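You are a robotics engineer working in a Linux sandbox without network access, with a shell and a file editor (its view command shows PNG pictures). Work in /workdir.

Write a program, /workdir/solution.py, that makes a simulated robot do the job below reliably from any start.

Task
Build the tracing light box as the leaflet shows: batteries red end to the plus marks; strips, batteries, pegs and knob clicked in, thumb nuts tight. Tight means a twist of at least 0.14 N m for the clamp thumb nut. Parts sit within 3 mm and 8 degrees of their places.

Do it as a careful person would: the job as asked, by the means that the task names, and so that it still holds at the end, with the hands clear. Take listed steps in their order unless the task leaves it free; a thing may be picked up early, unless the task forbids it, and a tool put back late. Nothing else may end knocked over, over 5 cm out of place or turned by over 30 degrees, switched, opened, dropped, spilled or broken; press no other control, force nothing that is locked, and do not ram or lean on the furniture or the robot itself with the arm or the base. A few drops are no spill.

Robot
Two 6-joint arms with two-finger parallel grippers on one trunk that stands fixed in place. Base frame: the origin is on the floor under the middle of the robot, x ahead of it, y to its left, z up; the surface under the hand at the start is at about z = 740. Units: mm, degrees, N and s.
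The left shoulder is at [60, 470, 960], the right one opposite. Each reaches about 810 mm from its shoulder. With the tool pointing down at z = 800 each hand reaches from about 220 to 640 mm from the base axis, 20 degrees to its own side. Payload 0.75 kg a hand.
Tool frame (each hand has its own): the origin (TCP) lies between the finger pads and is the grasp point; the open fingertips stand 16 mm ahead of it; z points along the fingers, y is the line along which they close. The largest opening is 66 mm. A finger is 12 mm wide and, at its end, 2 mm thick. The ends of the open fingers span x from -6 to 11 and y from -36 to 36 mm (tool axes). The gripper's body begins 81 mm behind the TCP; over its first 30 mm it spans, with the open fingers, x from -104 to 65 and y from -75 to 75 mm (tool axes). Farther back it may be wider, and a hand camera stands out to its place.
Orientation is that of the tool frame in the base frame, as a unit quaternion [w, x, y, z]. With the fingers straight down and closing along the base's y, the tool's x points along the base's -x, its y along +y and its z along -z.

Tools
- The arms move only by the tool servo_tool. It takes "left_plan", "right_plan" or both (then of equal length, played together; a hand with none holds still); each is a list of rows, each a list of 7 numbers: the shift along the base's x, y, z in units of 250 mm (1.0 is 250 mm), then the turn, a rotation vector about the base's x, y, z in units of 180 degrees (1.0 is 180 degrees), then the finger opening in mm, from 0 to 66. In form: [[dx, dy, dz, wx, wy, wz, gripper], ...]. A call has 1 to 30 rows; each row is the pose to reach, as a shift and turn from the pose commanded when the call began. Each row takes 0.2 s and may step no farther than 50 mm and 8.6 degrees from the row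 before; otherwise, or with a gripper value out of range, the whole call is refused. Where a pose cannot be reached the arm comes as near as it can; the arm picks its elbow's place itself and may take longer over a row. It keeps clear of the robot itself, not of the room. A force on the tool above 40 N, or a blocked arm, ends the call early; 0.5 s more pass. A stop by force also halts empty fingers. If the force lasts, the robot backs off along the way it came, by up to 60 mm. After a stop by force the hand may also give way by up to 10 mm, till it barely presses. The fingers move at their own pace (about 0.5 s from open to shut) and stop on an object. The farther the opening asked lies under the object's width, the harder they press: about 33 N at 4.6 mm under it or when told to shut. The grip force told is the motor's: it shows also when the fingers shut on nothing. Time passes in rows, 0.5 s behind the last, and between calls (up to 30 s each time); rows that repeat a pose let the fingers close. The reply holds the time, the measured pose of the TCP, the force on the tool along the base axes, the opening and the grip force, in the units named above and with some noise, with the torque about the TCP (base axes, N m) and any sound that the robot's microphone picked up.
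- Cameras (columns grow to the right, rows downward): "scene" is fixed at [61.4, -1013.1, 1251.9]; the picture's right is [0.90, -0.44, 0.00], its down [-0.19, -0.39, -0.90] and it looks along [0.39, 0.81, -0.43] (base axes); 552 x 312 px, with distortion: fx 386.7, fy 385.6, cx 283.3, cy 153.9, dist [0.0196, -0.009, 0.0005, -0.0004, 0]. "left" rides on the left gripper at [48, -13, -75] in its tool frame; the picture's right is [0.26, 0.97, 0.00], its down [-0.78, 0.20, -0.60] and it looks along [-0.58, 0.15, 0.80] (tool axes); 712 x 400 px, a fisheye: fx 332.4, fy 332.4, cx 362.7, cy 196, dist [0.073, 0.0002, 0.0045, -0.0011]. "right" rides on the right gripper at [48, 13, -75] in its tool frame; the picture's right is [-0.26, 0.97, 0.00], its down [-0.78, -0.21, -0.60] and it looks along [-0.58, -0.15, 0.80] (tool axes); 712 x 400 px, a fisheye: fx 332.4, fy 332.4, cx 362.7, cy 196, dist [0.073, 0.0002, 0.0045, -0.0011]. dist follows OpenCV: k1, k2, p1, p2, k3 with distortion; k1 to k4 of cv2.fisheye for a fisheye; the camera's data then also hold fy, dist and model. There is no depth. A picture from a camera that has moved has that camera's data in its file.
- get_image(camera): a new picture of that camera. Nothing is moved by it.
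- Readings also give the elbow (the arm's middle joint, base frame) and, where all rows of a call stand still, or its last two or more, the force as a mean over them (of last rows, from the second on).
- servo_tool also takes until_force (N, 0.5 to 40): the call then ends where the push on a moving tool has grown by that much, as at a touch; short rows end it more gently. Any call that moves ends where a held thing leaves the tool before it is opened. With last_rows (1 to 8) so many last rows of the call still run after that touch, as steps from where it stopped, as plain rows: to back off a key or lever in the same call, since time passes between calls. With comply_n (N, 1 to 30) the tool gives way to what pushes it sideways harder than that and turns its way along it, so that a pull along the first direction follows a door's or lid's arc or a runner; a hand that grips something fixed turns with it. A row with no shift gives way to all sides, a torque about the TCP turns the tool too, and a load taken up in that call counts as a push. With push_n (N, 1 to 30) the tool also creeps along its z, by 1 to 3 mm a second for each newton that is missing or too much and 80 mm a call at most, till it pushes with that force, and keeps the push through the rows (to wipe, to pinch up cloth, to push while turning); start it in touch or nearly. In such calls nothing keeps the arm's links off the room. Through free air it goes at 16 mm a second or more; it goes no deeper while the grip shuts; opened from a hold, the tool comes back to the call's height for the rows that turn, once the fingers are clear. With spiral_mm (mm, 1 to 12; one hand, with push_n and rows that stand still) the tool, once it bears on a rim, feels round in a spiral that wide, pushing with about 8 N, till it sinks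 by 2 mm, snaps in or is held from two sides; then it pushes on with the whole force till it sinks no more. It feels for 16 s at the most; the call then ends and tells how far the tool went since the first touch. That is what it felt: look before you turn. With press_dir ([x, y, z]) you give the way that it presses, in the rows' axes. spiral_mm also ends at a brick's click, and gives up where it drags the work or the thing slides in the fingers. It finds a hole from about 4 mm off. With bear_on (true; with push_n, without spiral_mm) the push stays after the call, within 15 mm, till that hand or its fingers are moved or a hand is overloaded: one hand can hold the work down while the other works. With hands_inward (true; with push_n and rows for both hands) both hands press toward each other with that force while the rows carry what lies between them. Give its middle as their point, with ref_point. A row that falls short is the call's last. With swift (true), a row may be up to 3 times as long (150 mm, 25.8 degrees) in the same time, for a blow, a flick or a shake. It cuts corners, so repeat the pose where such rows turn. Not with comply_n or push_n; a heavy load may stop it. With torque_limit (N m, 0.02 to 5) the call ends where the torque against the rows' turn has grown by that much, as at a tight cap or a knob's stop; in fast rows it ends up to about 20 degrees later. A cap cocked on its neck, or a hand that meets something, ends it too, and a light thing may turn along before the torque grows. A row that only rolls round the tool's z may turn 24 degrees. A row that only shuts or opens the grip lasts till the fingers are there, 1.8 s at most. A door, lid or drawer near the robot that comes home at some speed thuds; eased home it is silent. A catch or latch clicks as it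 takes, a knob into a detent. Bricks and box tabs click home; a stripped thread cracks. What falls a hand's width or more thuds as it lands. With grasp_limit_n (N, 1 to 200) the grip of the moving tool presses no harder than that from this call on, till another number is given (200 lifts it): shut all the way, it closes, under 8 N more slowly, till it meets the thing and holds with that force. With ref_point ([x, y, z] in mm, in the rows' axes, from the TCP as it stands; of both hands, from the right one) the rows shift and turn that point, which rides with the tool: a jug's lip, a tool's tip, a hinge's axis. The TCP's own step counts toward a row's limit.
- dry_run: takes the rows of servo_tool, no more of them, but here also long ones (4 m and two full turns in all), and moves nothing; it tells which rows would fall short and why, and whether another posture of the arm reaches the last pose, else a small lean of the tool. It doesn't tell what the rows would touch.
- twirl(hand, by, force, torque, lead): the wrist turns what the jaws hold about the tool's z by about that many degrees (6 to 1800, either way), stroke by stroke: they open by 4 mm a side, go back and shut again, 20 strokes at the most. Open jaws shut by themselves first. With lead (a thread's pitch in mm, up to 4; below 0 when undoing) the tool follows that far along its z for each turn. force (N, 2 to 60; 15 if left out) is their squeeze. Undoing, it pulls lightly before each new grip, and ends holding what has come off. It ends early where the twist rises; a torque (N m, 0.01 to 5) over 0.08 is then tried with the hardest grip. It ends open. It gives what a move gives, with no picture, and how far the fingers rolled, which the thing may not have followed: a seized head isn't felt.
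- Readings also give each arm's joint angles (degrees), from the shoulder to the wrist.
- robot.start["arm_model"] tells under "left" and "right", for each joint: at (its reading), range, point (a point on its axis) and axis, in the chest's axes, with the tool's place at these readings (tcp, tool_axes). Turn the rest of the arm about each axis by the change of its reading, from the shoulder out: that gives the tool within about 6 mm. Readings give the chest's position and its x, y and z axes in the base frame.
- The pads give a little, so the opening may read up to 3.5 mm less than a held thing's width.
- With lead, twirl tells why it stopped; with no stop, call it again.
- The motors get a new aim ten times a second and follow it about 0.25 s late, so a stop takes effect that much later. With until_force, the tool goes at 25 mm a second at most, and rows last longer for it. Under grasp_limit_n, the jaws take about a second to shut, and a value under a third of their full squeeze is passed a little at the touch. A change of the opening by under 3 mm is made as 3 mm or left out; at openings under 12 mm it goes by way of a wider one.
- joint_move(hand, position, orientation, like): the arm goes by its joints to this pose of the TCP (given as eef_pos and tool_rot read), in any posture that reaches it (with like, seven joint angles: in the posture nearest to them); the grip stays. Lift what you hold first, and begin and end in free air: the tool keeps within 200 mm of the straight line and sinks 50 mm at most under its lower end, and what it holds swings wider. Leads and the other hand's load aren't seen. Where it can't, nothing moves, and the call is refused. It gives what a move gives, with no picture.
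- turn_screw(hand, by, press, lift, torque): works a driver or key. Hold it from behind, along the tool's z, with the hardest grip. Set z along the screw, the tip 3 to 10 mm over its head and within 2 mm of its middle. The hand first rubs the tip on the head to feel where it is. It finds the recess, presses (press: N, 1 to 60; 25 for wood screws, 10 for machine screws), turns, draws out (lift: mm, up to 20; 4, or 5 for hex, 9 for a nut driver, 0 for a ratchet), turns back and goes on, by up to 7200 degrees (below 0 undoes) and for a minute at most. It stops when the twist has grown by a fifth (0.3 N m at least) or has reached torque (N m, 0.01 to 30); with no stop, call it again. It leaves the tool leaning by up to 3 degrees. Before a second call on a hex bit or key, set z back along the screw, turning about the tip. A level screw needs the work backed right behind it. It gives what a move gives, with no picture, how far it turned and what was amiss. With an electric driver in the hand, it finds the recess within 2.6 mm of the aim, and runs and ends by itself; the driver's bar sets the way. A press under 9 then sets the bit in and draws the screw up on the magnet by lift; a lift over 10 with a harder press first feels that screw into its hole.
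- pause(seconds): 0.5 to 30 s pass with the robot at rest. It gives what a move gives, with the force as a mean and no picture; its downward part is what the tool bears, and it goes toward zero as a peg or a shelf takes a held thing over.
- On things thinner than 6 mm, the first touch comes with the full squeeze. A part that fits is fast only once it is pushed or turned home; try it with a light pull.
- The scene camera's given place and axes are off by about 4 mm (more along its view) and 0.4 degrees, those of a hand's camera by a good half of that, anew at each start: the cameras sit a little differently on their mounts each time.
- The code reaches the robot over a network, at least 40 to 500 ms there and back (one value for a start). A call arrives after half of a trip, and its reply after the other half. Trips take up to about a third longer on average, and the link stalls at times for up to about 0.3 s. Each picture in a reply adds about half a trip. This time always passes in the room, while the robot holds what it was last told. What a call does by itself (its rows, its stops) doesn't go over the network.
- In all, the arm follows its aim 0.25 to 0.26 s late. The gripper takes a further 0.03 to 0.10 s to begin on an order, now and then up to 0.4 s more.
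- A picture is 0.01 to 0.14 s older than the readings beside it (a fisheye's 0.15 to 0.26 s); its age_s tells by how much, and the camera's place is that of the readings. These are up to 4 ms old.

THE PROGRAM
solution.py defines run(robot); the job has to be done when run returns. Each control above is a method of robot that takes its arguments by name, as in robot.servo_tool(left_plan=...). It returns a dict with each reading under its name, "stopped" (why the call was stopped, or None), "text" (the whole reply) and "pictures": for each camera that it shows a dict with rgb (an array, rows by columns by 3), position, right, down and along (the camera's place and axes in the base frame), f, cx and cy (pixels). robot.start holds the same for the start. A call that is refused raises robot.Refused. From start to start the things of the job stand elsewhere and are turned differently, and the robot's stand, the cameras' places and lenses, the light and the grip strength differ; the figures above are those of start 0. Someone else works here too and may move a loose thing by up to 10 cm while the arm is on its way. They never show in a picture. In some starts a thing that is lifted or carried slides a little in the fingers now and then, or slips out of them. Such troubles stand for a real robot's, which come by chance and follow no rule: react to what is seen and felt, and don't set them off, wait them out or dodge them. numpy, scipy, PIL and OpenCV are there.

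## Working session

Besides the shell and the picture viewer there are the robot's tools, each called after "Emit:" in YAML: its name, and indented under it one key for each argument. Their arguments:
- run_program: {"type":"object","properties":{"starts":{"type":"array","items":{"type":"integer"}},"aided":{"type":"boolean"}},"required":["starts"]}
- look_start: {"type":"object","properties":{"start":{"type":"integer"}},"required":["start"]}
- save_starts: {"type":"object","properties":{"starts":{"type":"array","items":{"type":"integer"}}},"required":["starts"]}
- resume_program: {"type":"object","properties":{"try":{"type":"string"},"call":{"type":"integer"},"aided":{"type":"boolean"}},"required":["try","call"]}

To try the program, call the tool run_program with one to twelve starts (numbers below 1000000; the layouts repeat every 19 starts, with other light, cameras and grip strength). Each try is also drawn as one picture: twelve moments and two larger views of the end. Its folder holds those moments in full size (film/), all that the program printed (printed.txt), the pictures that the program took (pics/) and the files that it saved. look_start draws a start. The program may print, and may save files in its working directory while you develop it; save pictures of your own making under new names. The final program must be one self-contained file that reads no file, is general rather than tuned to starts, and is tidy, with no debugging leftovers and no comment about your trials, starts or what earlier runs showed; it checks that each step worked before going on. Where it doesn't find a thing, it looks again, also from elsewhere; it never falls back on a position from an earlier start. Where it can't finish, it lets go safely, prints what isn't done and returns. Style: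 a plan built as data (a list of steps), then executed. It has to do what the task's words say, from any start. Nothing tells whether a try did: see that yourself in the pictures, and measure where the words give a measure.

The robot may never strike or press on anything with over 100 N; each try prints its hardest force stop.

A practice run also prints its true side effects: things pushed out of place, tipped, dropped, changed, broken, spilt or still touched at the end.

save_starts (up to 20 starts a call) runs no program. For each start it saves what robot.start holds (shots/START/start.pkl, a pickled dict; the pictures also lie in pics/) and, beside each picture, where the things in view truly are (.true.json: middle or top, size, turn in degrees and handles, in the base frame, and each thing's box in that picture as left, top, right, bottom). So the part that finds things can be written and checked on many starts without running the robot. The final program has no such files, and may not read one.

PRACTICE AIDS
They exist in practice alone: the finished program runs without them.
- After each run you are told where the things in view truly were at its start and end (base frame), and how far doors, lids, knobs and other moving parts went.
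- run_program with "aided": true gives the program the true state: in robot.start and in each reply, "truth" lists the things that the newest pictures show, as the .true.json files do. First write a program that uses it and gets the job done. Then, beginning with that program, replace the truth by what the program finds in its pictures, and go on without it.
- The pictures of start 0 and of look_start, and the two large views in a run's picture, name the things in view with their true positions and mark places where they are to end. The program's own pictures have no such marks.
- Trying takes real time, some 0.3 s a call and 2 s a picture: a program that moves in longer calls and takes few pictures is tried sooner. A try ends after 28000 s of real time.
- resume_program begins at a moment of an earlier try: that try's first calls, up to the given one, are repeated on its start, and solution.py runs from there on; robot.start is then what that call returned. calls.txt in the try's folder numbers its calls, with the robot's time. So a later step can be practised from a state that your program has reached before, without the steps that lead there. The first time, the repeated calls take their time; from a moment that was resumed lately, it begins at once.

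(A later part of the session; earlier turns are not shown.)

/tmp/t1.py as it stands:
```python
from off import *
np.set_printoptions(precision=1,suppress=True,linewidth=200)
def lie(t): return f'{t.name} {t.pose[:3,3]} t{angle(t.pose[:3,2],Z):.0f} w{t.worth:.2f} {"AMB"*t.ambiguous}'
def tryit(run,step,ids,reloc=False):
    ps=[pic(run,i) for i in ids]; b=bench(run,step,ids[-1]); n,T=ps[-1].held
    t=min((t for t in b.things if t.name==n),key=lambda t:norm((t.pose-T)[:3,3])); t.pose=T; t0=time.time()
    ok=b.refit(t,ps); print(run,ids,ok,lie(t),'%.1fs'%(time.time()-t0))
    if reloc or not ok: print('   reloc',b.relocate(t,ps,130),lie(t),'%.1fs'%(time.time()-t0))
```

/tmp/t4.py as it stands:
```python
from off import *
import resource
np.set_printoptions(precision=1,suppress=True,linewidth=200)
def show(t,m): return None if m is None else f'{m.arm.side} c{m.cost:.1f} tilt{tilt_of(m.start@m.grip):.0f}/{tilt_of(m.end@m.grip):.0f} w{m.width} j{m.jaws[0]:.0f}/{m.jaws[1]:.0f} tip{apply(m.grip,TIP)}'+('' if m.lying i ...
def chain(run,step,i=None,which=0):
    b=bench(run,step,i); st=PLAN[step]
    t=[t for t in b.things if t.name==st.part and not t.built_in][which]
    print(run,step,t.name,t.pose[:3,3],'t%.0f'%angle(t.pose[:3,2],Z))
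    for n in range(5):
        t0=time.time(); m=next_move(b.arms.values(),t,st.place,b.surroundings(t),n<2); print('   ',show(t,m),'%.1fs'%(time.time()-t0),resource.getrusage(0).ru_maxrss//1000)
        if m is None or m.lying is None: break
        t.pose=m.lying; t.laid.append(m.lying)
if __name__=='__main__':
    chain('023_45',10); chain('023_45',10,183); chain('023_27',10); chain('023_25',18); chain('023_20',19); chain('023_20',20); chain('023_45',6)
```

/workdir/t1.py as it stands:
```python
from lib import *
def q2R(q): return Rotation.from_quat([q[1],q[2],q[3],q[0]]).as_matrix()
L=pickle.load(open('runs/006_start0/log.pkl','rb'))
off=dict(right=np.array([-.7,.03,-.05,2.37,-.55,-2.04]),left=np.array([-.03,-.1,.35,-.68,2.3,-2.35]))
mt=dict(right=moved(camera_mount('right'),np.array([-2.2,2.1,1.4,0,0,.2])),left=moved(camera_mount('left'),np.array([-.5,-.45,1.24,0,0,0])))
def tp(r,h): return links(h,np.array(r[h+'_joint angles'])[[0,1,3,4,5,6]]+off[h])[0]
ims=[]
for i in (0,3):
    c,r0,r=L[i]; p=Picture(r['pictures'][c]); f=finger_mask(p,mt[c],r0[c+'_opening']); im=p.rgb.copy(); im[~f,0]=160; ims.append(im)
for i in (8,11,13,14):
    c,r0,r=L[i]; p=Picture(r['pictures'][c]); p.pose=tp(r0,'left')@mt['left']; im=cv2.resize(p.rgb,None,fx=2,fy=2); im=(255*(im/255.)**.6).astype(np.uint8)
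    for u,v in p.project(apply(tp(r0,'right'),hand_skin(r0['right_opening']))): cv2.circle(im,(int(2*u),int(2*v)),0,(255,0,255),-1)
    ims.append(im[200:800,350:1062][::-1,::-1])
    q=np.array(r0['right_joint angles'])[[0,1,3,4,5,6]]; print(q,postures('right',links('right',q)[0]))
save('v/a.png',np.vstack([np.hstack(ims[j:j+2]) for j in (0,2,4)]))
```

```bash
cd /workdir && cat src/l_hands.py
```

```text
# ----------------------------------------------------------------------------------------------
# Taking, carrying and putting down
# ----------------------------------------------------------------------------------------------

def turned_spread(axes, deviations):
    """The covariance of a step whose deviations are given along these axes."""
    both = np.kron(np.eye(2), axes[:3, :3])
    return both @ np.diag(np.square(deviations)) @ both.T


def nearest_twin(kind, T, like):
    return max(twins(kind, T), key=lambda twin: np.trace(twin[:3, :3].T @ like[:3, :3]))


def finger_tools(point):
    """Tool poses in which the lowest edge of the shut fingers' end lies on a point."""
    turns = [rot(Z, azimuth) @ rot(Y, -tilt) @ DOWN @ rot(Z, roll) for tilt, azimuth, roll
             in itertools.product(np.arange(0, 58, 4), np.arange(0, 360, 10), (0, 90, 180, 270))]
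    return np.array([pose(point - axes @ (TIP - (4.8, 2.1, 0) * np.clip(axes[2] / 0.1, -1, 1)), axes) for axes in turns])


class Hands(Bench):

    def refit(self, thing, pictures):
        """Fits a loose part afresh in close pictures, in whichever way it lies; tells whether it is there."""
        views, kind = [(picture, [(BOARD, HERE)] + self.bodies(thing)) for picture in pictures], thing.kind
        fit = fit_near(kind, thing.pose, views)
        for _ in range(2 * (kind.shape.size > 60)):
            fit = fit_near(kind, fit.pose, views)
        worth = worth_of(kind, fit, views)
        accounts = [(worth + 0.03, fit)]
        if kind.shape.size < 20 or len(kind.rests) > 1 and worth < 1.22 - 0.2 * bool(kind.raised) or kind.pitch and marked(kind, fit.pose, views) < 0.3:
            points = apply(fit.pose, kind.shape.skin)
            floor = points[:, 2].min() if kind.raised or lying_flat(kind, thing.pose) is None else level(fit.pose[:3, 3])
            accounts += identify(kind, np.r_[(points.min(0) + points.max(0))[:2] / 2, floor], heading(fit.pose[:, 0]), views)
        thing.worth, fit = best_of(accounts)
        thing.ambiguous = any(worth > thing.worth - 0.06 and angle(other.pose[:3, 2], fit.pose[:3, 2]) > 35 for worth, other in accounts)
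        thing.ambiguous |= kind.pitch > 0 and marked(kind, fit.pose, views) < 0.3
        if thing.worth > 0.7:
            thing.pose = nearest_twin(kind, fit.pose, thing.pose)
        trace("refit", thing, pictures[-1])
        return thing.worth > 0.7

    def refit_held(self, arm):
        """Looks how the part sits in the fingers, and gives its pose."""
        picture = self.look(arm)
        tool = picture.pose @ inv(self.calibration.mount(arm.side))
        views, kind = [(picture, [(BOARD, HERE)] + self.bodies(arm.held))], arm.held.kind
        fit = fit_body(views, kind.shape, tool @ arm.hold, turned_spread(tool, (1.2, 0.3, 1.2, 0.4, 3, 0.6)), (14, 6, 3), None, 40)
        slid = fit_part(kind, views, tool @ arm.hold, turned_spread(tool, (4, 0.5, 4, 1, 10, 1.5)), (30, 12, 5, 3))
        if slid.match > fit.match + 0.08 or kind.pitch and slid.match > 0.3 and led_slip(kind, fit.pose, views):
            fit = slid
        trace("held", arm, fit, picture, fit is slid)
        if fit.match > 0.25:
            arm.hold = inv(tool) @ fit.pose
        return tool @ arm.hold

    def reach_for(self, arm, tool, jaws=None):
        joints = arm.solve(tool, 0)
        if joints is None:
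            raise Trouble("a place is out of reach")
        if not (self.travel(arm, joints, jaws) or self.travel(arm, joints, jaws)):
            raise Trouble("the way is blocked")

    def over(self, arm, tool):
        """The lowest pose over a grip at which the hand has room to open wide."""
        scene = Scene(self.surroundings())
        poses = [shifted(tool, height * way_out(tool)) for height in HOVER + np.arange(0, 50, 7)]
        return max(poses, key=lambda T: (arm.solve(T, 0) is not None, hand_room(scene, T, OPEN, 7)))

    def relocate(self, thing, pictures, within):
        """Looks for a part near where it was, however it may lie now; tells whether it is there."""
        allowed = self.free_cells() & (np.linalg.norm(MAP - thing.pose[:2, 3], axis=2) < within)
        found = search({thing.name: 1}, pictures, [(BOARD, HERE)] + self.bodies(thing), self.heights, allowed)
        if found:
            thing.pose = found[0].pose
        trace("relocate", thing, pictures[-1], bool(found))
        return bool(found) and self.refit(thing, pictures)

    def sight(self, thing, arm):
        """Makes sure of how a part lies that the arm's camera faces; in doubt it looks from other sides too."""
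        pictures = [self.look(arm)]
        there = self.refit(thing, pictures) or self.relocate(thing, pictures, 130)
        for swing, tilt in SIDE_VIEWS:
            if there and thing.worth > 1.0 and not thing.ambiguous:
                break
            joints = self.viewpoint(arm, thing.pose[:3, 3], 150 if there else 230, swing, tilt)
            if joints is not None:
                self.travel(arm, joints, OPEN)
                pictures.append(self.look(arm))
                there = self.refit(thing, pictures) or self.relocate(thing, pictures, 130)
        if not there:
            self.things.remove(thing)
            self.duds.append(thing)
            raise Trouble(f"the {thing.name} is not where it was")

    def take(self, thing, move):
        """Takes a part as planned, unless a close look shows that it lies otherwise; tells which."""
        arm, planned = move.arm, thing.pose
        aim = inv(planned) @ move.start @ move.grip
        self.make_way(arm)
        self.reach_for(arm, self.over(arm, planned @ aim), OPEN)
        self.sight(thing, arm)
        tool, change = thing.pose @ aim, gap(planned, thing.pose)
        if norm(change[:3]) > 6 or norm(change[3:]) > 10 or arm.solve(tool, 1) is None:
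            return False
        if norm(arm.miss(self.over(arm, tool))) > 15:
            self.reach_for(arm, self.over(arm, tool), OPEN)
        self.last_move = move
        for _ in range(3):
            arm.glide(shifted(tool, 12 * way_out(tool)), 10, move.jaws[0])
            arm.glide(tool, 6)
            if norm(arm.miss(tool)) > 1.8:
                arm.glide(tool, 6)
            if norm(arm.miss(tool)) < 2.6:
                break
        trace("miss", arm.miss(tool))
        arm.set_jaws(0)
        squared, lying = tool @ inv(move.grip), nearest_twin(thing.kind, thing.pose, move.start)
        twist = norm(gap(squared, lying)[3:])
        if not move.width - 4.5 < arm.opening < move.width + 2 + 0.15 * twist:
            arm.set_jaws(max(move.jaws[0], arm.opening + 5))
            thing.setbacks += 1
            raise Trouble(f"the fingers missed the {thing.name}")
        jammed = np.clip((arm.opening - move.width + 0.5) / 0.2 / twist, 0, 1) if twist > 8 else 0
        arm.held, arm.hold = thing, inv(arm.tool) @ moved(squared, jammed * gap(squared, lying))
        arm.hold[1, 3] = inv(move.grip)[1, 3]
        self.lift(arm, 25, 10)
        return True

    def lift(self, arm, by, speed):
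        """Lifts the held part. A nut over the box is first tried with a light pull, lest it take the box along."""
        start, thing = arm.tool, arm.held
        if thing.name == "nut" and (start @ arm.hold)[2, 3] > STUD_TOP - 5:
            arm.glide(shifted(start, 10 * Z), 5)
            thing.clicked = arm.tool[2, 3] - start[2, 3] < 4
            trace("pull", arm.tool[2, 3] - start[2, 3])
            if thing.clicked:
                arm.glide(start, 5)
                raise Trouble("the nut's thread has caught")
        arm.glide(shifted(start, by * Z), speed)

    def let_go(self, arm, jaws):
        """Opens the fingers and draws them up off the part."""
        arm.relax()
        if arm.held:
            arm.held.pose, arm.held = arm.tool @ arm.hold, None
        arm.set_jaws(jaws)
        self.withdraw(arm)

    def withdraw(self, arm):
        for by in (14, 9, 4):
            if arm.solve(shifted(arm.tool, by * way_out(arm.tool)), -3) is not None:
                arm.glide(shifted(arm.tool, by * way_out(arm.tool)), 7)
                break
        scene, steps = Scene(self.surroundings()), [self.raised(arm, arm.exact_joints(), rise - by) for rise in range(30, 80, 8)]
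        arm.follow(arm.sweep([max(steps, key=lambda joints: hand_room(scene, arm.tool_at(joints), OPEN, 5))], 8))
        arm.set_jaws(OPEN)

    def lay(self, move):
        """Lays the held part down on the mat, so that it comes to lie as planned."""
        arm, thing = move.arm, move.arm.held
        self.reach_for(arm, shifted(move.end @ move.grip, 20 * Z))
        self.refit_held(arm)
        tool = move.end @ inv(arm.hold)
        if abs(gap(tool, move.end @ move.grip)[5]) > 12 or np.isinf(ease(arm, tool[None], move.width, 1)[0]):
            axes = (move.end @ move.grip @ arm.hold)[:3, :3]
            tool = set_down(thing.kind, move.end[:3, 3], axes) @ inv(arm.hold)
        tool[2, 3] += max(0.4 - floor_room(tool, move.width), 0)
        arm.glide(shifted(tool, -0.8 * Z), 6)
        arm.held, thing.pose, thing.laid = None, move.lying, thing.laid + [move.lying]
        arm.set_jaws(move.jaws[1])
        if move.leaning:
            arm.glide(shifted(arm.tool, 16 * unit(-tool[:3, 2] * (1, 1, 0.3))), 3)
        self.withdraw(arm)
        self.sight(thing, arm)

    def fetch(self, thing, target):
        """Takes a part so that it can be brought to its place, laying it down on the way if need be."""
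        laid = drags = 0
        for _ in range(10):
            move = next_move(self.arms.values(), thing, target, self.surroundings(thing), laid < 2)
            trace("move", thing, move)
            hemmed_in = move is None or thing.setbacks or move.twist > 20
            if hemmed_in and drags < 2 and self.drag_clear(thing):
                drags += 1
            elif move is None:
                if not self.unblock(thing):
                    break
            elif self.take(thing, move):
                if move.lying is None:
                    return move
                self.lay(move)
                laid += 1
        thing.setbacks += 1
        raise Trouble(f"the {thing.name} cannot be taken")

    def move_aside(self, thing):
        """Lays a part on a free spot of the mat; tells whether there is a way to."""
        for _ in range(3):
            move = detour(self.arms.values(), thing, [], self.surroundings(thing))
            trace("move", thing, move)
            if move is None:
                return False
            if self.take(thing, move):
                self.lay(move)
                return True
        return False

    def drag_clear(self, thing):
        """Drags a part away from what it lies against, the shut fingers on top of it; tells whether there is a way to."""
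        others = self.surroundings(thing)
        standing, outline = Scene([(FITTINGS, HERE)] + others[2:]), apply(thing.pose, thing.shape.skin)

        def room(shift):
            return standing.distance(outline + shift, 16).min()
        shifts = [length * rot(Z, a) @ X for length in (14, 22, 30) for a in range(0, 360, 15)]
        shifts = [shift for shift in shifts if (level(outline + 1.3 * shift) == level(outline)).all()
                  and min(room(u * shift) for u in (0.1, 0.25, 0.5, 0.75)) > min(room(0), 1) - 0.8]
        shift = max(shifts, key=room, default=np.zeros(3))
        if thing.kind.raised or not -3 < room(0) < min(room(shift) - 4, 10):
            return False
        point, passed = np.r_[thing.pose[:2, 3], outline[:, 2].max()], [(shape, shifted(T, -shift)) for shape, T in others]
        try:
            arm, tool = best_tool(self.arms.values(), finger_tools(point), 0, others + passed, shift)
        except Trouble:
            return False
        self.make_way(arm)
        self.reach_for(arm, shifted(tool, 20 * Z), 0)
        self.look(arm)
        arm.glide(shifted(tool, 5 * Z), 5)
        arm.glide(shifted(tool, -1.5 * Z), 3)
        path = arm.leeway(np.array([shifted(tool, u * shift) for u in np.r_[0, 0, 0, eased(12), 1, 1]]))[0]
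        arm.send(np.array(arm.leading(path, arm.joints)[0]) + arm.bend(path[-1], -5 * Z, apply(tool, TIP) + shift))
        trace("drag", arm, shifted(tool, shift), 5)
        self.let_go(arm, 0)
        thing.pose = shifted(thing.pose, shift)
        self.sight(thing, arm)
        return True

    def unblock(self, thing):
        """Takes away a loose part that lies close beside this one; tells whether there was one."""
        outline = apply(thing.pose, thing.shape.skin)
        gaps = {other: Scene([(other.shape, other.pose)]).distance(outline, 30).min()
                for other in self.things if other is not thing and not other.built_in and other.shape.size < 60}
        return any(self.move_aside(other) for other in sorted(gaps, key=gaps.get) if gaps[other] < 22)

    def put_aside(self, arm):
        """Lays the held part on a free spot of the mat, as it is held or with the hand more upright."""
        thing, others = arm.held, self.surroundings(arm.held)
        if arm.solve(shifted(arm.tool, 10 * Z), -3) is not None:
            self.lift(arm, 10, 5)
        self.travel(arm, self.raised(arm, arm.exact_joints(), 18))
        held, standing = self.refit_held(arm), [(FITTINGS, HERE)] + others[2:]
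        scene, ahead = Scene(standing), arm.tool[:3, 2]
        ways = list(itertools.product(np.arange(0, tilt_of(arm.tool) + 1, 20), free_spots(standing), np.arange(0, 360, 20)))
        poses = np.array([set_down(thing.kind, spot, rot(Z, turn) @ rot(np.cross(Z, ahead), raised) @ held[:3, :3]) for raised, spot, turn in ways])
        costs = np.array([way[0] / 4 + 10 * ramp(scene.distance(apply(T, thing.shape.skin[::3]), 15).min(), 15, 0) for way, T in zip(ways, poses)])
        tools = poses @ inv(arm.hold)
        tools[:, 2, 3] += np.maximum(1.5 - floor_room(tools, arm.opening + 12), 0)
        tool = best_tool([arm], tools, arm.opening + 12, others, 20 * Z, costs + tools[:, 2, 3] / 5)[1]
        self.reach_for(arm, shifted(tool, 20 * Z))
        arm.glide(tool, 6)
        self.let_go(arm, arm.opening + 12)

    def recover(self, thing):
        """Frees the hands after a trouble, and looks where the part has got to."""
        for arm in self.arms.values():
            if arm.held and arm.opening < EMPTY:
                below = (arm.tool @ arm.hold)[:3, 3]
                arm.held.pose = shifted(set_down(arm.held.kind, below, arm.held.kind.rests[0][0]), self.ground(below) * Z)
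                arm.held = None
            elif arm.held and not arm.held.clicked:
                self.put_aside(arm)
            if arm.jaws < OPEN:
                self.let_go(arm, arm.jaws or (arm.opening + 7) * (arm.opening > EMPTY))
        self.calibration.board_moved(1.5, 0.3)
        if thing in self.things:
            point = thing.pose[:3, 3]
            for arm in sorted(self.arms.values(), key=lambda arm: -arm.leeway(pose(point, DOWN))[1]):
                joints = self.viewpoint(arm, point, 190)
                if joints is not None:
                    self.make_way(arm)
                    self.travel(arm, joints, OPEN)
                    return self.sight(thing, arm)

    def choose(self, name, target):
        """The loose part of a kind that is best taken next; if none is known, it is looked for."""
        for round_trip in (SECOND_SURVEY, SURVEY, None):
            self.duds += [thing for thing in self.things if thing.setbacks > 2 and not thing.built_in]
            self.things = [thing for thing in self.things if thing not in self.duds]
            loose = [thing for thing in self.things if thing.name == name and not thing.built_in]
            if loose or round_trip is None:
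                break
            self.take_stock(self.survey(round_trip))
            trace("stock", self)
        if not loose:
            raise Trouble(f"no {name} can be found")

        def effort(thing):
            others = self.surroundings(thing)
            move = direct_move([goal(arm, name, target, others) for arm in self.arms.values()], name, thing.pose, others)
            return (move.cost if move else 20) + 6 * ramp(thing.worth, 1.1, 0.6) + 25 * thing.setbacks - 20 * (thing is self.begun)
        self.begun = loose[0] if len(loose) == 1 else min(loose, key=effort)
        return self.begun
```

```bash
cd /workdir && cat src/m_seat.py src/n_nuts.py src/p_plan.py
```

```text
# ----------------------------------------------------------------------------------------------
# Building parts in
# ----------------------------------------------------------------------------------------------

@dataclass
class Seat:
    """Heights of a part above its place."""
    entry: float      # where it first meets its guides
    guided: float     # where they surely hold it
    rest: float       # where it stays until it is pressed home
    clicks: bool = False


SEATS = {"battery": Seat(14.6, 6.5, 3.4, True), "strip": Seat(8.3, 4.0, 1.2, True), "panel": Seat(17.9, 9.0, 0),
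         "scale bar": Seat(13.9, 7.0, 0), "peg bar": Seat(13.9, 7.0, 0), "nut": Seat(6.0, 8.0, 4.0),
         "round peg": Seat(6.7, 4.5, 2.5, True), "flat peg": Seat(6.7, 4.5, 2.5, True), "knob": Seat(10.0, 6.0, 1.2, True)}
DEPTH_ERRORS = (3.3, -3.3, 6.0, -6.0)    # tried along the line of sight where a part seems well placed, yet does not sink


def astray(kind, T, place):
    """How far a part is beside its place, how far its highest point is above where it belongs, and its turn."""
    step = gap(place, nearest_twin(kind, T, place))
    if kind.round:
        step[3:] -= place[:3, 2] * (step[3:] @ place[:3, 2])
    offsets = np.cross(np.radians(step[3:]), kind.shape.skin @ place[:3, :3].T)
    turn = norm(step[3:]) if kind.shape.size < 20 else np.degrees(np.linalg.norm(offsets, axis=1).max() / kind.shape.size)
    return norm(step[:2]), step[2] + offsets[:, 2].max(), turn


def in_guides(thing, T, place, slack=0.5):
    beside, above, turn = astray(thing.kind, T, place)
    return (beside < (1.6 if thing.name == "nut" else 2.5) and above < SEATS[thing.name].guided + slack
            and turn < (10 if thing.shape.size < 20 else 6.5))


class Fitter(Hands):

    def feel_in(self, arm, place):
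        """Lowers the held part into its guides; where it meets them, it is rocked under a light push."""
        thing, seat, tool = arm.held, SEATS[arm.held.name], place @ inv(arm.hold)
        if hand_room(Scene(self.surroundings(thing)), shifted(tool, seat.rest * Z), arm.opening, 4) < -3:
            raise Trouble(f"the {thing.name} has slid too far in the fingers")
        if norm(arm.miss(tool)[:2]) > 5:
            arm.glide(shifted(tool, (seat.entry + 12) * Z), 6)
        arm.glide(shifted(tool, (seat.entry + 2.5) * Z), 6)
        before, height = np.inf, seat.entry + 2
        while before - height > 2.8 and height > seat.rest + 1.2:
            arm.glide(shifted(tool, max(height - 5, seat.rest - 2.5) * Z), 3)
            before, height = height, -arm.miss(tool)[2]
            trace("feel", arm, tool, 0)
        correction, forces = np.zeros(3), list(np.array([1, 1.3, 1.6]) * np.clip(50 / thing.shape.size, 1.5, 3.0))
        while forces and not (arm.clicked or height < seat.rest + 1.2 and thing.name != "nut"):
            arm.rock(shifted(tool, height * Z + correction), 3.0, 24, forces[0], place[:3, 3])
            correction, before, height = correction + 0.7 * arm.miss(tool) * (1, 1, 0), height, -arm.miss(tool)[2]
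            trace("feel", arm, tool, forces[0])
            if before - height < 1.5:
                forces = forces[1:] if height > min(seat.guided - 1.2, seat.entry - 0.3) else []

    def push(self, arm, tool, point, forces, radius, lowest):
        """Presses down harder and harder until a click is heard, or the hand is that far above the tool pose."""
        for force in forces:
            height = -arm.miss(tool)[2]
            if arm.clicked or height < lowest or not arm.rock(shifted(tool, height * Z), radius, 12, force, point):
                break
            trace("push", arm, tool, force)
        self.calibration.board_moved(0.5, 0.1)

    def insert(self, move):
        """Brings the held part into its guides, and pushes it home as far as the grip allows."""
        arm, aim = move.arm, move.end
        thing, seat = arm.held, SEATS[arm.held.name]
        self.reach_for(arm, shifted(aim, (seat.entry + 7 + thing.shape.size / 12) * Z) @ inv(arm.hold))
        sight_line = (aim - arm.tool @ self.calibration.mount(arm.side))[:3, 3]
        other_aims = (shifted(move.end, by * unit(sight_line) * (1, 1, 0)) for by in itertools.cycle(DEPTH_ERRORS))
        for _ in range(5):
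            if arm.opening < move.width - 5:
                raise Trouble(f"the {thing.name} has turned over in the fingers")
            self.refit_held(arm)
            arm.clicked = False
            self.feel_in(arm, aim)
            self.calibration.board_moved(0.3, 0.05)
            felt = self.refit_held(arm)
            if seat.clicks and in_guides(thing, felt, aim, 3.2):
                self.push(arm, aim @ inv(arm.hold), aim[:3, 3], (8, 13, 19), 1.2, -0.8)
                if not (arm.clicked or in_guides(thing, felt, aim)):
                    felt = self.refit_held(arm)
            thing.clicked = seat.clicks and arm.clicked
            if thing.clicked or in_guides(thing, felt, aim) or in_guides(thing, felt, move.end):
                return
            trace("astray", astray(thing.kind, felt, aim))
            if in_guides(thing, felt, aim, np.inf):
                aim = next(other_aims)
            self.lift(arm, max(seat.entry + 7 - gap(aim, felt)[2], 5), 5)
        raise Trouble(f"the {thing.name} does not go into its place")

    def sits(self, thing, place, pictures):
        """Whether the pictures show a part in its guides."""
        views = [(picture, [(BOARD, HERE)] + self.bodies(thing)) for picture in pictures]
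        rest, lean = 0 if thing.clicked else SEATS[thing.name].rest, min(60 / thing.shape.size, 3)
        home = fit_body(views, thing.shape, shifted(place, rest * Z), lying_spread(1.2, 2, lean, lean), (14, 6, 3), None, 40)
        other = fit_body(views, thing.shape, thing.pose, lying_spread(1.2, 2, 4, 4), (14, 6, 3), None, 40)
        fit = other if other.match > home.match + 0.05 else home
        thing.pose, thing.worth = fit.pose, worth_of(thing.kind, fit, views)
        trace("inspect", thing, pictures[-1], astray(thing.kind, fit.pose, place), fit.match)
        return thing.worth > 0.6 and in_guides(thing, fit.pose, place)

    def inspect(self, thing, place, arm):
        """Makes sure that a part that has been let go sits in its guides; in doubt it looks from other sides too."""
        pictures = []
        for side_view in [None] + SIDE_VIEWS[:2]:
            joints = self.viewpoint(arm, place[:3, 3], 130 + thing.shape.size / 2, *side_view) if side_view else None
            if joints is not None:
                self.travel(arm, joints, OPEN)
            pictures.append(self.look(arm))
            thing.clicked |= SEATS[thing.name].clicks and arm.clicked
            if self.sits(thing, place, pictures) or thing.clicked:
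                return
        raise Trouble(f"the {thing.name} does not sit in its place")

    def press_home(self, thing, place):
        """Presses on a part with the shut fingers until it clicks."""
        point = np.r_[place[:2, 3], apply(place, thing.shape.skin)[:, 2].max() + SEATS[thing.name].rest]
        arm, tool = best_tool(self.arms.values(), finger_tools(point), 0, self.surroundings(thing), 14 * Z)
        self.make_way(arm)
        self.reach_for(arm, shifted(tool, 14 * Z), 0)
        self.look(arm)
        arm.clicked = False
        for _ in range(4):
            arm.glide(shifted(tool, 5 * Z), 5)
            arm.glide(shifted(tool, -1.5 * Z), 3)
            if norm(arm.miss(tool)[:2]) < 1.4:
                break
        self.push(arm, tool, point, (9, 15, 21, 27, 33), 1.5, -SEATS[thing.name].rest - 2.5)
        self.let_go(arm, 0)
        self.inspect(thing, place, arm)

    def set_in(self, thing, place):
        """Brings a part to its place."""
        if not (thing.clicked or in_guides(thing, thing.pose, place) and thing.balks % 2 == 0):
            move = self.fetch(thing, place)
            self.insert(move)
            self.let_go(move.arm, move.jaws[1])
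            self.inspect(thing, place, move.arm)

    def click_in(self, thing, place):
        self.set_in(thing, place)
        for _ in range(3):
            if not thing.clicked:
                self.press_home(thing, place)
        if not thing.clicked:
            thing.balks += 1
            raise Trouble(f"the {thing.name} does not click in")
# ----------------------------------------------------------------------------------------------
# Turning the thumb nuts, and sliding the board
# ----------------------------------------------------------------------------------------------

PITCH, NUT_JAWS, TIGHT = 1.0, 33.0, 0.2
HANDY_DISTANCE = 465.0


def nut_tool(centre, tilt, azimuth):
    """The tool pose that has the fingertips on the knurled rim of an upright nut."""
    axes = rot(Z, azimuth) @ rot(Y, -tilt) @ DOWN
    return pose(centre + (4.8 * np.sin(np.radians(abs(tilt))) - 2.0) * Z - axes @ TIP, axes)


def widest_stroke(arms, centre, others):
    """The arm, the tool's tilt and the first and last azimuth of the longest clockwise turn about a nut."""
    scene, best = Scene(others), (0, None)
    for arm, tilt in itertools.product(arms, np.arange(0, 51, 5)):
        azimuths = np.arange(-240, 241, 6)
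        tools = np.array([nut_tool(centre, tilt, azimuth) for azimuth in azimuths])
        joints, leeway = arm.leeway(tools)
        fine = (leeway > 9) & (np.abs(np.diff(joints, axis=0, prepend=joints[:1])).max(1) < 20)
        if fine.sum() * 6 - tilt > best[0]:
            fine[fine] = [hand_room(scene, tool, NUT_JAWS, 3) > LEAST_ROOM for tool in tools[fine]]
            runs, count = ndimage.label(fine)
            for run in (azimuths[runs == k + 1] for k in range(count)):
                cut = max(np.ptp(run) - 240, 0) / 2
                best = max(best, (np.ptp(run) - 2 * cut - tilt, (arm, tilt, run[-1] - cut, run[0] + cut)), key=lambda entry: entry[0])
    if best[1] is None:
        raise Trouble("there is no room to turn the nut")
    return best[1]


class Builder(Fitter):

    def start_thread(self, arm, centre):
        """Gives the held nut its first turn, bearing down on it lightly."""
        tool, scene, path = shifted(arm.tool, -2.5 * Z), Scene(self.surroundings(arm.held)), []
        for turn in np.arange(0, -181, -7):
            joints = arm.solve(swung(tool, centre, turn), 2)
            above = arm.solve(shifted(swung(tool, centre, turn), 18 * Z), 2)
            if joints is None or above is None or hand_room(scene, swung(arm.tool, centre, turn), NUT_JAWS, 3) < -1:
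                break
            path.append(joints)
        trace("first turn", 7 * len(path))
        if path:
            arm.follow(path)

    def stroke(self, arm, centre, tilt, first, last):
        """Grips the nut, turns it, opens and goes back; tells whether it was too tight for that."""
        count = int((first - last) / 16) + 2
        shares = np.r_[0, (eased(count) + np.arange(1, count + 1) / count) / 2]
        path = arm.leeway(np.array([nut_tool(centre, tilt, first + (last - first) * u) for u in shares]))[0]
        there, back = arm.leading(path[1:], path[0])[0], arm.leading(path[-2::-1], path[-1])[0]
        jaws = [0] * (count + 2) + [NUT_JAWS] * (count + 2)
        if arm.send([arm.command] + there + [there[-1]] * 2 + back + [back[-1]], jaws, swift=True, torque_limit=TIGHT):
            return False
        too_tight = arm.resisted
        arm.set_jaws(NUT_JAWS)
        arm.follow(path[np.abs(path - arm.joints).sum(1).argmin()::-1].repeat(2, axis=0))
        return too_tight

    def nut_height(self, arm, thing, place):
        """How far above its place the arm's camera sees a nut."""
        self.calibration.board_moved(0.7, 0.15)
        picture = self.look(arm)
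        views = [(picture, [(BOARD, HERE)] + self.bodies(thing))]
        fit = fit_body(views, thing.shape, shifted(place, (thing.pose - place)[2, 3] * Z), lying_spread(0.3, 2, 0.5, 0.1), (14, 6, 3))
        thing.pose, thing.worth = fit.pose, worth_of(thing.kind, fit, views)
        trace("nut", thing, picture, fit.match)
        if thing.worth < 0.5:
            raise Trouble("the nut has come off its stud")
        return fit.pose[2, 3] - place[2, 3]

    def tighten(self, thing, place):
        """Turns a nut down its stud until it sits on the bar and resists."""
        centre, height = place[:3, 3], gap(place, thing.pose)[2]
        arm, tilt, first, last = widest_stroke(self.arms.values(), centre + 0.5 * Z, self.surroundings(thing))
        trace("strokes", arm.side, tilt, first, last)
        self.make_way(arm)
        self.reach_for(arm, shifted(nut_tool(centre + height * Z, tilt, first), 18 * Z), NUT_JAWS)
        height = entered = self.nut_height(arm, thing, place)
        arm.glide(nut_tool(centre + height * Z, tilt, first), 6)
        turn, resisted, seated = (first - last) / 360, 0, 0.0
        for count in itertools.count(1):
            held_back = self.stroke(arm, centre + max(height, 0.3) * Z, tilt, first, last)
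            height = max(height - PITCH * turn, 0)
            thing.pose = shifted(place, height * Z)
            if held_back or count % 3 == 0 or 0 < height < 1:
                height = self.nut_height(arm, thing, place)
            trace("stroke", arm, held_back)
            if height < 1.0:
                resisted, seated = resisted + held_back, seated + turn
            if resisted == 2 or seated > 4:
                return self.let_go(arm, NUT_JAWS)
            if count * turn > 13 or count * turn > 3 and height > max(entered - 1, 4):
                thing.balks += height > 4
                raise Trouble("the nut does not go down its stud")

    def screw_on(self, thing, place):
        beside, above, _ = astray(thing.kind, thing.pose, place)
        thing.clicked &= beside < 5
        if not thing.clicked and (not in_guides(thing, thing.pose, place) or thing.balks % 2 and above > 4):
            move = self.fetch(thing, place)
            self.insert(move)
            self.start_thread(move.arm, place[:3, 3])
            self.let_go(move.arm, move.jaws[1])
            self.inspect(thing, place, move.arm)
        self.tighten(thing, place)

    def slide_board(self, distance):
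        """Slides the board by its rack until the box stands this far ahead of the robot."""
        before = self.calibration.base_pose()
        shift = before[:3, 0] * (distance - inv(before)[0, 3]) * (1, 1, 0)
        ys, turns = np.arange(-66, 67, 6), [rot(Z, yaw) @ rot(Y, tilt) @ DOWN for yaw in (90, -90) for tilt in np.arange(-40, 41, 5)]
        tools = np.array([pose((RACK_X, y, 1.6 + 4.8 * abs(axes[2, 0])) - axes @ TIP, axes) for y in ys for axes in turns])
        arm, tool = best_tool(self.arms.values(), tools, 32, self.surroundings(), shift, np.repeat(np.abs(ys + 40) / 25, len(turns)))
        self.make_way(arm)
        self.reach_for(arm, shifted(tool, 22 * Z), 32)
        if not self.look(arm).registered:
            raise Trouble("the rack cannot be made out")
        arm.glide(tool, 6)
        arm.set_jaws(0)
        start, end, force = arm.tool, shifted(tool, shift), 14.0
        for _ in range(24):
            left = arm.miss(end) * (1, 1, 0)
            if left @ unit(shift) < 8 or not 15 < arm.opening < 23:
                break
            way = unit(left + 20 * unit(shift))
            aim = shifted(end, 10 * way - left)
            joints = arm.leeway(aim)[0]
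            arm.send([arm.leading([joints], arm.joints)[0][0] + arm.bend(joints, force * way + 6 * Z, apply(aim, TIP))] * 4)
            force = np.clip(force + 0.5 * (6 - (left - arm.miss(end)) @ way), 4, 30)
            trace("slide", arm, end, force)
        arm.relax()
        self.calibration.state[36:38] -= (apply(arm.tool, TIP) - apply(start, TIP))[:2]
        self.calibration.board_moved(7, 2)
        self.let_go(arm, 32)
        for point in ((-110, -90, 0), (-60, 40, 0)):
            joints = self.viewpoint(arm, np.array(point, float), 230)
            if joints is not None:
                self.travel(arm, joints)
                self.look(arm)
        left_behind = self.calibration.base_pose() @ inv(before)
        self.leaflet = left_behind @ self.leaflet
        for thing in list(self.things):
            levels = level(apply(thing.pose, thing.shape.skin))
            if levels.max() < 0 and thing.pose[0, 3] > MAT_X[0]:
                thing.pose = left_behind @ thing.pose
            elif levels.min() < 0 and thing.shape.size < 60 and not (thing.pose[0, 3] < RACK_X and level(thing.pose[:3, 3]) == 0):
                self.things.remove(thing)
        trace("board", inv(self.calibration.base_pose())[:3, 3], heading(inv(self.calibration.base_pose())[:, 0]))
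        if abs(inv(self.calibration.base_pose())[0, 3] - distance) > 18:
            raise Trouble("the board has not slid far enough")

    def complete_stock(self, pictures):
        for round_trip in (SURVEY, SECOND_SURVEY):
            self.things = [thing for thing in self.things if thing.worth > SURE]
            if self.missing():
                pictures = pictures + self.survey(round_trip)
                self.take_stock(pictures)
        trace("stock", self)

    def get_bearings(self):
        for arm in self.arms.values():
            arm.anchor()
        pictures = self.find_board() + self.survey(SURVEY)
        self.home = inv(self.calibration.base_pose())[0, 3]
        leaflet = find_leaflet(pictures)
        self.leaflet = self.leaflet if leaflet is None else leaflet
        self.take_stock(pictures)
        trace("stock", self)

    def draw_board_near(self):
        for thing in list(self.things):
            if thing.pose[0, 3] < MAT_X[0] - 3 and MAT_Y[0] - 30 < thing.pose[1, 3] < MAT_Y[1] + 30 and thing.worth > 0.9:
                self.move_aside(thing)
        self.slide_board(HANDY_DISTANCE)
        self.complete_stock([])

    def push_board_back(self):
        self.slide_board(self.home)

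    def clear_hands(self):
        for arm in self.arms.values():
            self.park(arm)
# ----------------------------------------------------------------------------------------------
# The plan
# ----------------------------------------------------------------------------------------------

@dataclass
class Step:
    title: str
    action: callable
    part: str = None
    place: np.ndarray = None


PLAN = [
    Step("find the box and the parts", Builder.get_bearings),
    Step("draw the board within easy reach", Builder.draw_board_near),
    *[Step(f"click in battery {k + 1}", Builder.click_in, "battery", pose((x, HOLDERS_Y, 20.4), ROLLED))
      for k, x in enumerate(HOLDERS_X[::-1])],
    *[Step(f"click in LED strip {k + 1}", Builder.click_in, "strip", pose((0, y, 16.6))) for k, y in enumerate((0, 29, -29, 58, -58))],
    Step("lay on the diffuser panel", Builder.set_in, "panel", pose((0, 0, 31.6))),
    Step("put the scale bar on the near studs", Builder.set_in, "scale bar", pose((-70, 0, 37.5))),
    Step("put the peg bar on the far studs", Builder.set_in, "peg bar", pose((70, 0, 37.5))),
    *[Step(f"screw on thumb nut {k + 1}", Builder.screw_on, "nut", pose((x, y, 47.6))) for k, (x, y) in enumerate(STUDS)],
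    Step("click in the round peg", Builder.click_in, "round peg", pose((70, 0, 47.3))),
    *[Step(f"click in flat peg {k + 1}", Builder.click_in, "flat peg", pose((70, y, 47.3))) for k, y in enumerate((40, -40))],
    Step("click on the knob", Builder.click_in, "knob", pose((SHAFT_X, HOLDERS_Y, 24))),
    Step("push the board back", Builder.push_board_back),
    Step("take the hands away", Builder.clear_hands),
]
TRIES = 7


def carry_out(builder, step):
    """Does one step, beginning anew after a trouble; gives the last trouble if it could not be done."""
    trouble = builder.begun = None
    for arm in builder.arms.values():
        arm.shunned = {}
    for _ in range(TRIES):
        try:
            if trouble:
                builder.recover(builder.begun)
            if step.part is None:
                step.action(builder)
                return None
            thing, builder.last_move = builder.choose(step.part, step.place), None
            step.action(builder, thing, step.place)
            thing.pose, thing.built_in = step.place, True
            builder.renew_landmark()
            return None
        except (Trouble, builder.robot.Refused) as error:
            trace("TROUBLE", error)
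            trouble = error
            if builder.last_move:
                shun(builder.last_move.arm, step.part, builder.last_move.grip)
    return trouble


def run(robot):
    builder = Builder(robot)
    for k, step in enumerate(PLAN):
        trouble = carry_out(builder, step)
        if trouble:
            for last in PLAN[-2:]:
                carry_out(builder, last)
            print(f"Stopped, as {trouble}. Not done: " + "; ".join(left.title for left in PLAN[k:-2] or [step]))
            return
    print("The light box is built.")
```

```bash
cd /workdir && cat /tmp/t15.py; cat /tmp/t19.py; cat dev/trace.py; cat lg; cat dev/sum.py
```

```text
exec(open('/tmp/t1.py').read())
import sys
for run in sys.argv[1:]:
    b=bench(run,0); ps=[pic(run,i) for i in range(10)]; ref=bench(run,1); b.leaflet=ref.leaflet; b.things=[]
    t0=time.time(); b.take_stock(ps); print(run,'%.0fs'%(time.time()-t0),b.missing(),'old missing',ref.missing())
    for t in b.things:
        same=[o for o in ref.things if o.name==t.name and norm((o.pose-t.pose)[:3,3])<5 and angle(o.pose[:3,2],t.pose[:3,2])<20]
        if not same or abs(same[0].worth-t.worth)>0.15: print('   new',lie(t),'| old',[lie(o) for o in ref.things if norm((o.pose-t.pose)[:3,3])<25])
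exec(open('/tmp/t4.py').read().split('if __name__')[0])
chain('029_58',10); chain('029_59',9); chain('029_59',9,None,1)
import pickle,os,glob,time as _time,traceback
np.set_printoptions(precision=1,suppress=True,linewidth=200)
PICS=[]; LOG=open('log.txt','w',buffering=1); STATE={}
def said(r): return ' '.join(l for l in r['text'].split('\n') if l and not l.startswith(('left_','right_','chest','time','truth','left joints allow','right joints allow','stops so far')))[:170]
class Rec:
    def __init__(s,robot,offset=0): s.r=robot; s.start=robot.start; s.Refused=robot.Refused; s.n=offset; s.t=robot.start['time']
    def __getattr__(s,n):
        f=getattr(s.r,n)
        def g(**k):
            try: r=f(**k)
            except s.Refused as e: log('REFUSED',n,str(e)[:150]); raise
            s.n+=1; s.t=r.get('time',s.t)
            if n!='get_image' and said(r) or 'heard' in r['text']: log('  >',said(r))
            return r
        return g
def log(*a): r=STATE['robot']; print(f'{r.t:.0f}#{r.n}',*a,file=LOG)
def lie(t): return f'{t.name} {t.pose[:3,3]} t{angle(t.pose[:3,2],Z):.0f} w{t.worth:.2f}'+' AMB'*t.ambiguous
def note(p,name,T,text): p.held=(name,T); p.note=text; return f'p{PICS.index(p) if p in PICS else -1} m{p.match:.2f}'
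def trace(what,*a):
    if what=='register':
        a[0].match=a[1].match
        if not a[0].registered: log('NOREG p%d %.2f n%d'%(PICS.index(a[0]) if a[0] in PICS else -1,a[1].match,a[1].count))
    elif what in('refit','relocate'): log(what,lie(a[0]),note(a[1],a[0].name,a[0].pose,f'{what} {a[0].worth:.2f}'),*a[2:])
    elif what=='held':
        arm,fit,p,slid=a; g=gap(arm.hold,inv(p.pose@inv(arm.calibration.mount(arm.side)))@fit.pose); log('held %.2f'%fit.match,g,'SLID'*slid,note(p,arm.held.name,fit.pose,'held %.2f'%fit.match),'o',arm.opening)
    elif what=='move':
        t,m=a; log('move',lie(t),None if m is None else f'{m.arm.side} c{m.cost:.1f} tilt{tilt_of(m.start@m.grip):.0f}/{tilt_of(m.end@m.grip):.0f} w{m.width} j{m.jaws[0]:.0f}/{m.jaws[1]:.0f} tip{apply(m.grip,TIP)}'+('' if m.lying is None else f' LAY{m.lying[:2,3]} t{angle(m.lying[:3,2],Z):.0f} lean{askew(t.kind,m.end):.0f} on{m.onward:.0f}'))
    elif what in('feel','push','slide','drag'): log(what,'%.0f'%a[2],-a[0].miss(a[1]),'F%.0f'%a[0].wrench[2*(what!='slide')],a[0].opening)
    elif what=='inspect': log(what,np.array(a[2]),'w%.2f f%.2f'%(a[0].worth,a[3]),note(a[1],a[0].name,a[0].pose,'insp %.2f'%a[0].worth))
    elif what=='nut': log(what,a[0].pose[:3,3],'w%.2f f%.2f'%(a[0].worth,a[2]),note(a[1],'nut',a[0].pose,'nut'))
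    elif what=='stroke':
        if a[1]: log('held back')
    elif what=='astray': log(what,np.array(a[0]))
    elif what=='stock': log(what,'missing',a[0].missing(),'weak',[lie(t) for t in a[0].things if t.worth<.95 and not t.built_in])
    else: log(what,*a)
def keep(b,k):
    pickle.dump(dict(cal=b.calibration.__dict__,things=[t.__dict__ for t in b.things],duds=[t.__dict__ for t in b.duds],leaflet=b.leaflet,home=b.home,n=b.robot.n,arms={s:dict(command=a.command,jaws=a.jaws,anchored=a.anchored) for s,a in b.arms.items()}),open(f'ck{k}.pkl','wb'))
def restore(b,f):
    d=pickle.load(open(f,'rb')); b.calibration.__dict__.update(d['cal']); b.things=[Thing(**t) for t in d['things']]; b.duds=[Thing(**t) for t in d['duds']]; b.leaflet=d['leaflet']; b.home=d['home']; b.robot.n=d['n']
    for s,a in b.arms.items(): a.__dict__.update(d['arms'][s])
    b.renew_landmark()
_look=Bench.photo
def _l(s,arm):
    p=_look(s,arm)
    for q in filter(None,PICS[-45:-30]): q.paints=None
    PICS.append(p); p.time=s.robot.t; p.call=s.robot.n; p.bodies=[(t.name,t.pose) for t in s.things]
    p.match=0
    return p
Bench.photo=_l
def dump(b):
    os.makedirs('pk',exist_ok=True)
    for i,p in enumerate(PICS):
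        if p is not None:
            d=dict(p.__dict__); d['image']=d['paints']=None; d['free']=cv2.imencode('.png',d['free'].astype(np.uint8))[1]; d['rgb']=None; pickle.dump(d,open(f'pk/{i}.pkl','wb')); PICS[i]=None
def run(robot):
    robot=STATE['robot']=Rec(robot); b=Builder(robot); first=0; out=[]
    if RESUME: first=RESUME[1]; restore(b,glob.glob(f'/workdir/runs/{RESUME[0]}/ck{first}.pkl')[0])
    try:
        for k,step in list(enumerate(PLAN))[first:]:
            if k not in STEPS: continue
            keep(b,k); log('=====',k,step.title); t0=robot.t; trouble=carry_out(b,step); dump(b)
            if trouble: print('FAILED',k,step.title,trouble); break
        else: print('done')
    except Exception: log(traceback.format_exc()); print('CRASH',traceback.format_exc()[-300:])
    finally: dump(b)
#!/bin/bash
# lg RUN_START from_step [to_step]
f=$(ls -d /workdir/runs/${1/_/*_start})/log.txt
awk -v a=$2 -v b=${3:-$2} '/=====/{s=$3} s>=a&&s<=b' $f | sed 's/  */ /g; s/\[ /[/g' | cut -c1-165
# sum.py RUN : troubles and step times
import sys,glob,re
for d in sorted(glob.glob(f'/workdir/runs/{sys.argv[1]}*')):
    L=open(d+'/log.txt').read().split('\n'); out=[]; cur=None; ts=[]
    for l in L:
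        m=re.match(r'(\d+)#(\d+) (.*)',l)
        if not m: continue
        t,r=int(m[1]),m[3]
        if r.startswith('====='): cur=r.split()[1]; ts.append((cur,t))
        elif re.match('TROUBLE|REFUSED|NOREG|astray|Traceback|relocate',r) or 'SLID' in r or ' LAY' in r or r.startswith('  >') and 'snap' not in r and 'twist' not in r and 'torque' not in r:
            k=r[:60] if r[0] in 'TR ' else 'LAY' if ' LAY' in r else 'SLID' if 'SLID' in r else r.split()[0]
            if out and out[-1][:2]==[cur,k]: out[-1][2]+=1
            else: out.append([cur,k,1,t])
    print(d.split('/')[-1],' '.join(f'{a}:{t2-t1}' for (a,t1),(b,t2) in zip(ts,ts[1:]+[('',t)])))
    print('   ',' | '.join(f'{c}@{t} {k.strip()}'+(f' x{n}' if n>1 else '') for c,k,n,t in out)[:int(sys.argv[2]) if len(sys.argv)>2 else 900])
```

```bash
cd /workdir && (timeout 280 ./py /tmp/t15.py 026_50 2>&1 | tail -40)
```

```text
026_50 14s [] old missing []
```

```bash
cd /workdir && (timeout 280 ./py /tmp/t15.py 029_53 029_57 029_58 029_61 029_62 026_56 2>&1 | tail -40); (timeout 280 ./py /tmp/t19.py 2>&1 | tail -20)
```

```text
029_53 16s [] old missing []
   new strip [  95.4 -354.6    6.7] t174 w1.00  | old ['strip [  95.4 -354.4    6.7] t6 w1.29 ']
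   new strip [-247.3  517.6   -3.2] t90 w0.85  | old []
029_57 14s [] old missing []
   new battery [ 149.2 -263.    -2. ] t90 w1.07  | old ['battery [ 149.7 -262.5   -2.7] t91 w1.22 ']
   new strip [  94.5 -376.5    6.8] t22 w1.24  | old ['strip [  92.6 -378.4    6.8] t4 w1.37 ']
029_58 13s [{'flat peg': 1}] old missing [{'flat peg': 1}]
029_61 19s [] old missing []
   new battery [ 141.6 -350.2   -2.6] t90 w1.00  | old ['battery [ 141.  -350.    -2.2] t90 w1.15 ']
029_62 13s [] old missing []
   new strip [ 111.6 -293.7    5.9] t8 w1.11  | old ['strip [ 111.2 -293.9    6.1] t10 w1.28 ']
   new nut [110.8 -29.   -0.2] t83 w0.94  | old ['nut [115.  -29.8  -2.6] t92 w1.02 ']
026_56 11s [] old missing []
   new nut [-185.1   93.9    6. ] t0 w1.46  | old ['nut [-184.9   94.5    6.1] t1 w1.22 ']
029_58 10 strip [ 161.3 -352.5   -2.6] t88
    right c9.4 tilt2/52 w13 j26/20 tip[0. 1. 0.] LAY[   0. -361.] t0 lean38 on1.4 1.4s 150
    right c1.4 tilt5/5 w12 j25/25 tip[ 0.2  0.  -2.5] 0.0s 150
029_59 9 strip [ 221.  -393.6   -3.4] t87
    right c17.2 tilt3/52 w13 j26/20 tip[-25.  -1.   0.] LAY[   0. -361.] t0 lean38 on8.7 0.9s 150
    right c4.6 tilt0/0 w12 j25/25 tip[ 0.  0. -4.] LAY[-128.   31.] t0 lean0 on3.2 0.6s 150
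    left c2.6 tilt15/15 w12 j25/25 tip[ 0.6  0.  -2.4] 0.1s 150
029_59 9 strip [  95.5 -400.9   -2.8] t178
    right c43.6 tilt11/51 w12 j25/19 tip[-19.8   0.    1. ] LAY[-128.   31.] t90 lean40 on32.4 0.6s 150
    right c16.1 tilt0/52 w13 j26/20 tip[25.  1.  0.] LAY[   0. -361.] t0 lean38 on8.7 1.5s 150
    right c8.7 tilt35/35 w12 j25/19 tip[-0.6  0.  -0.8] 0.0s 150
```

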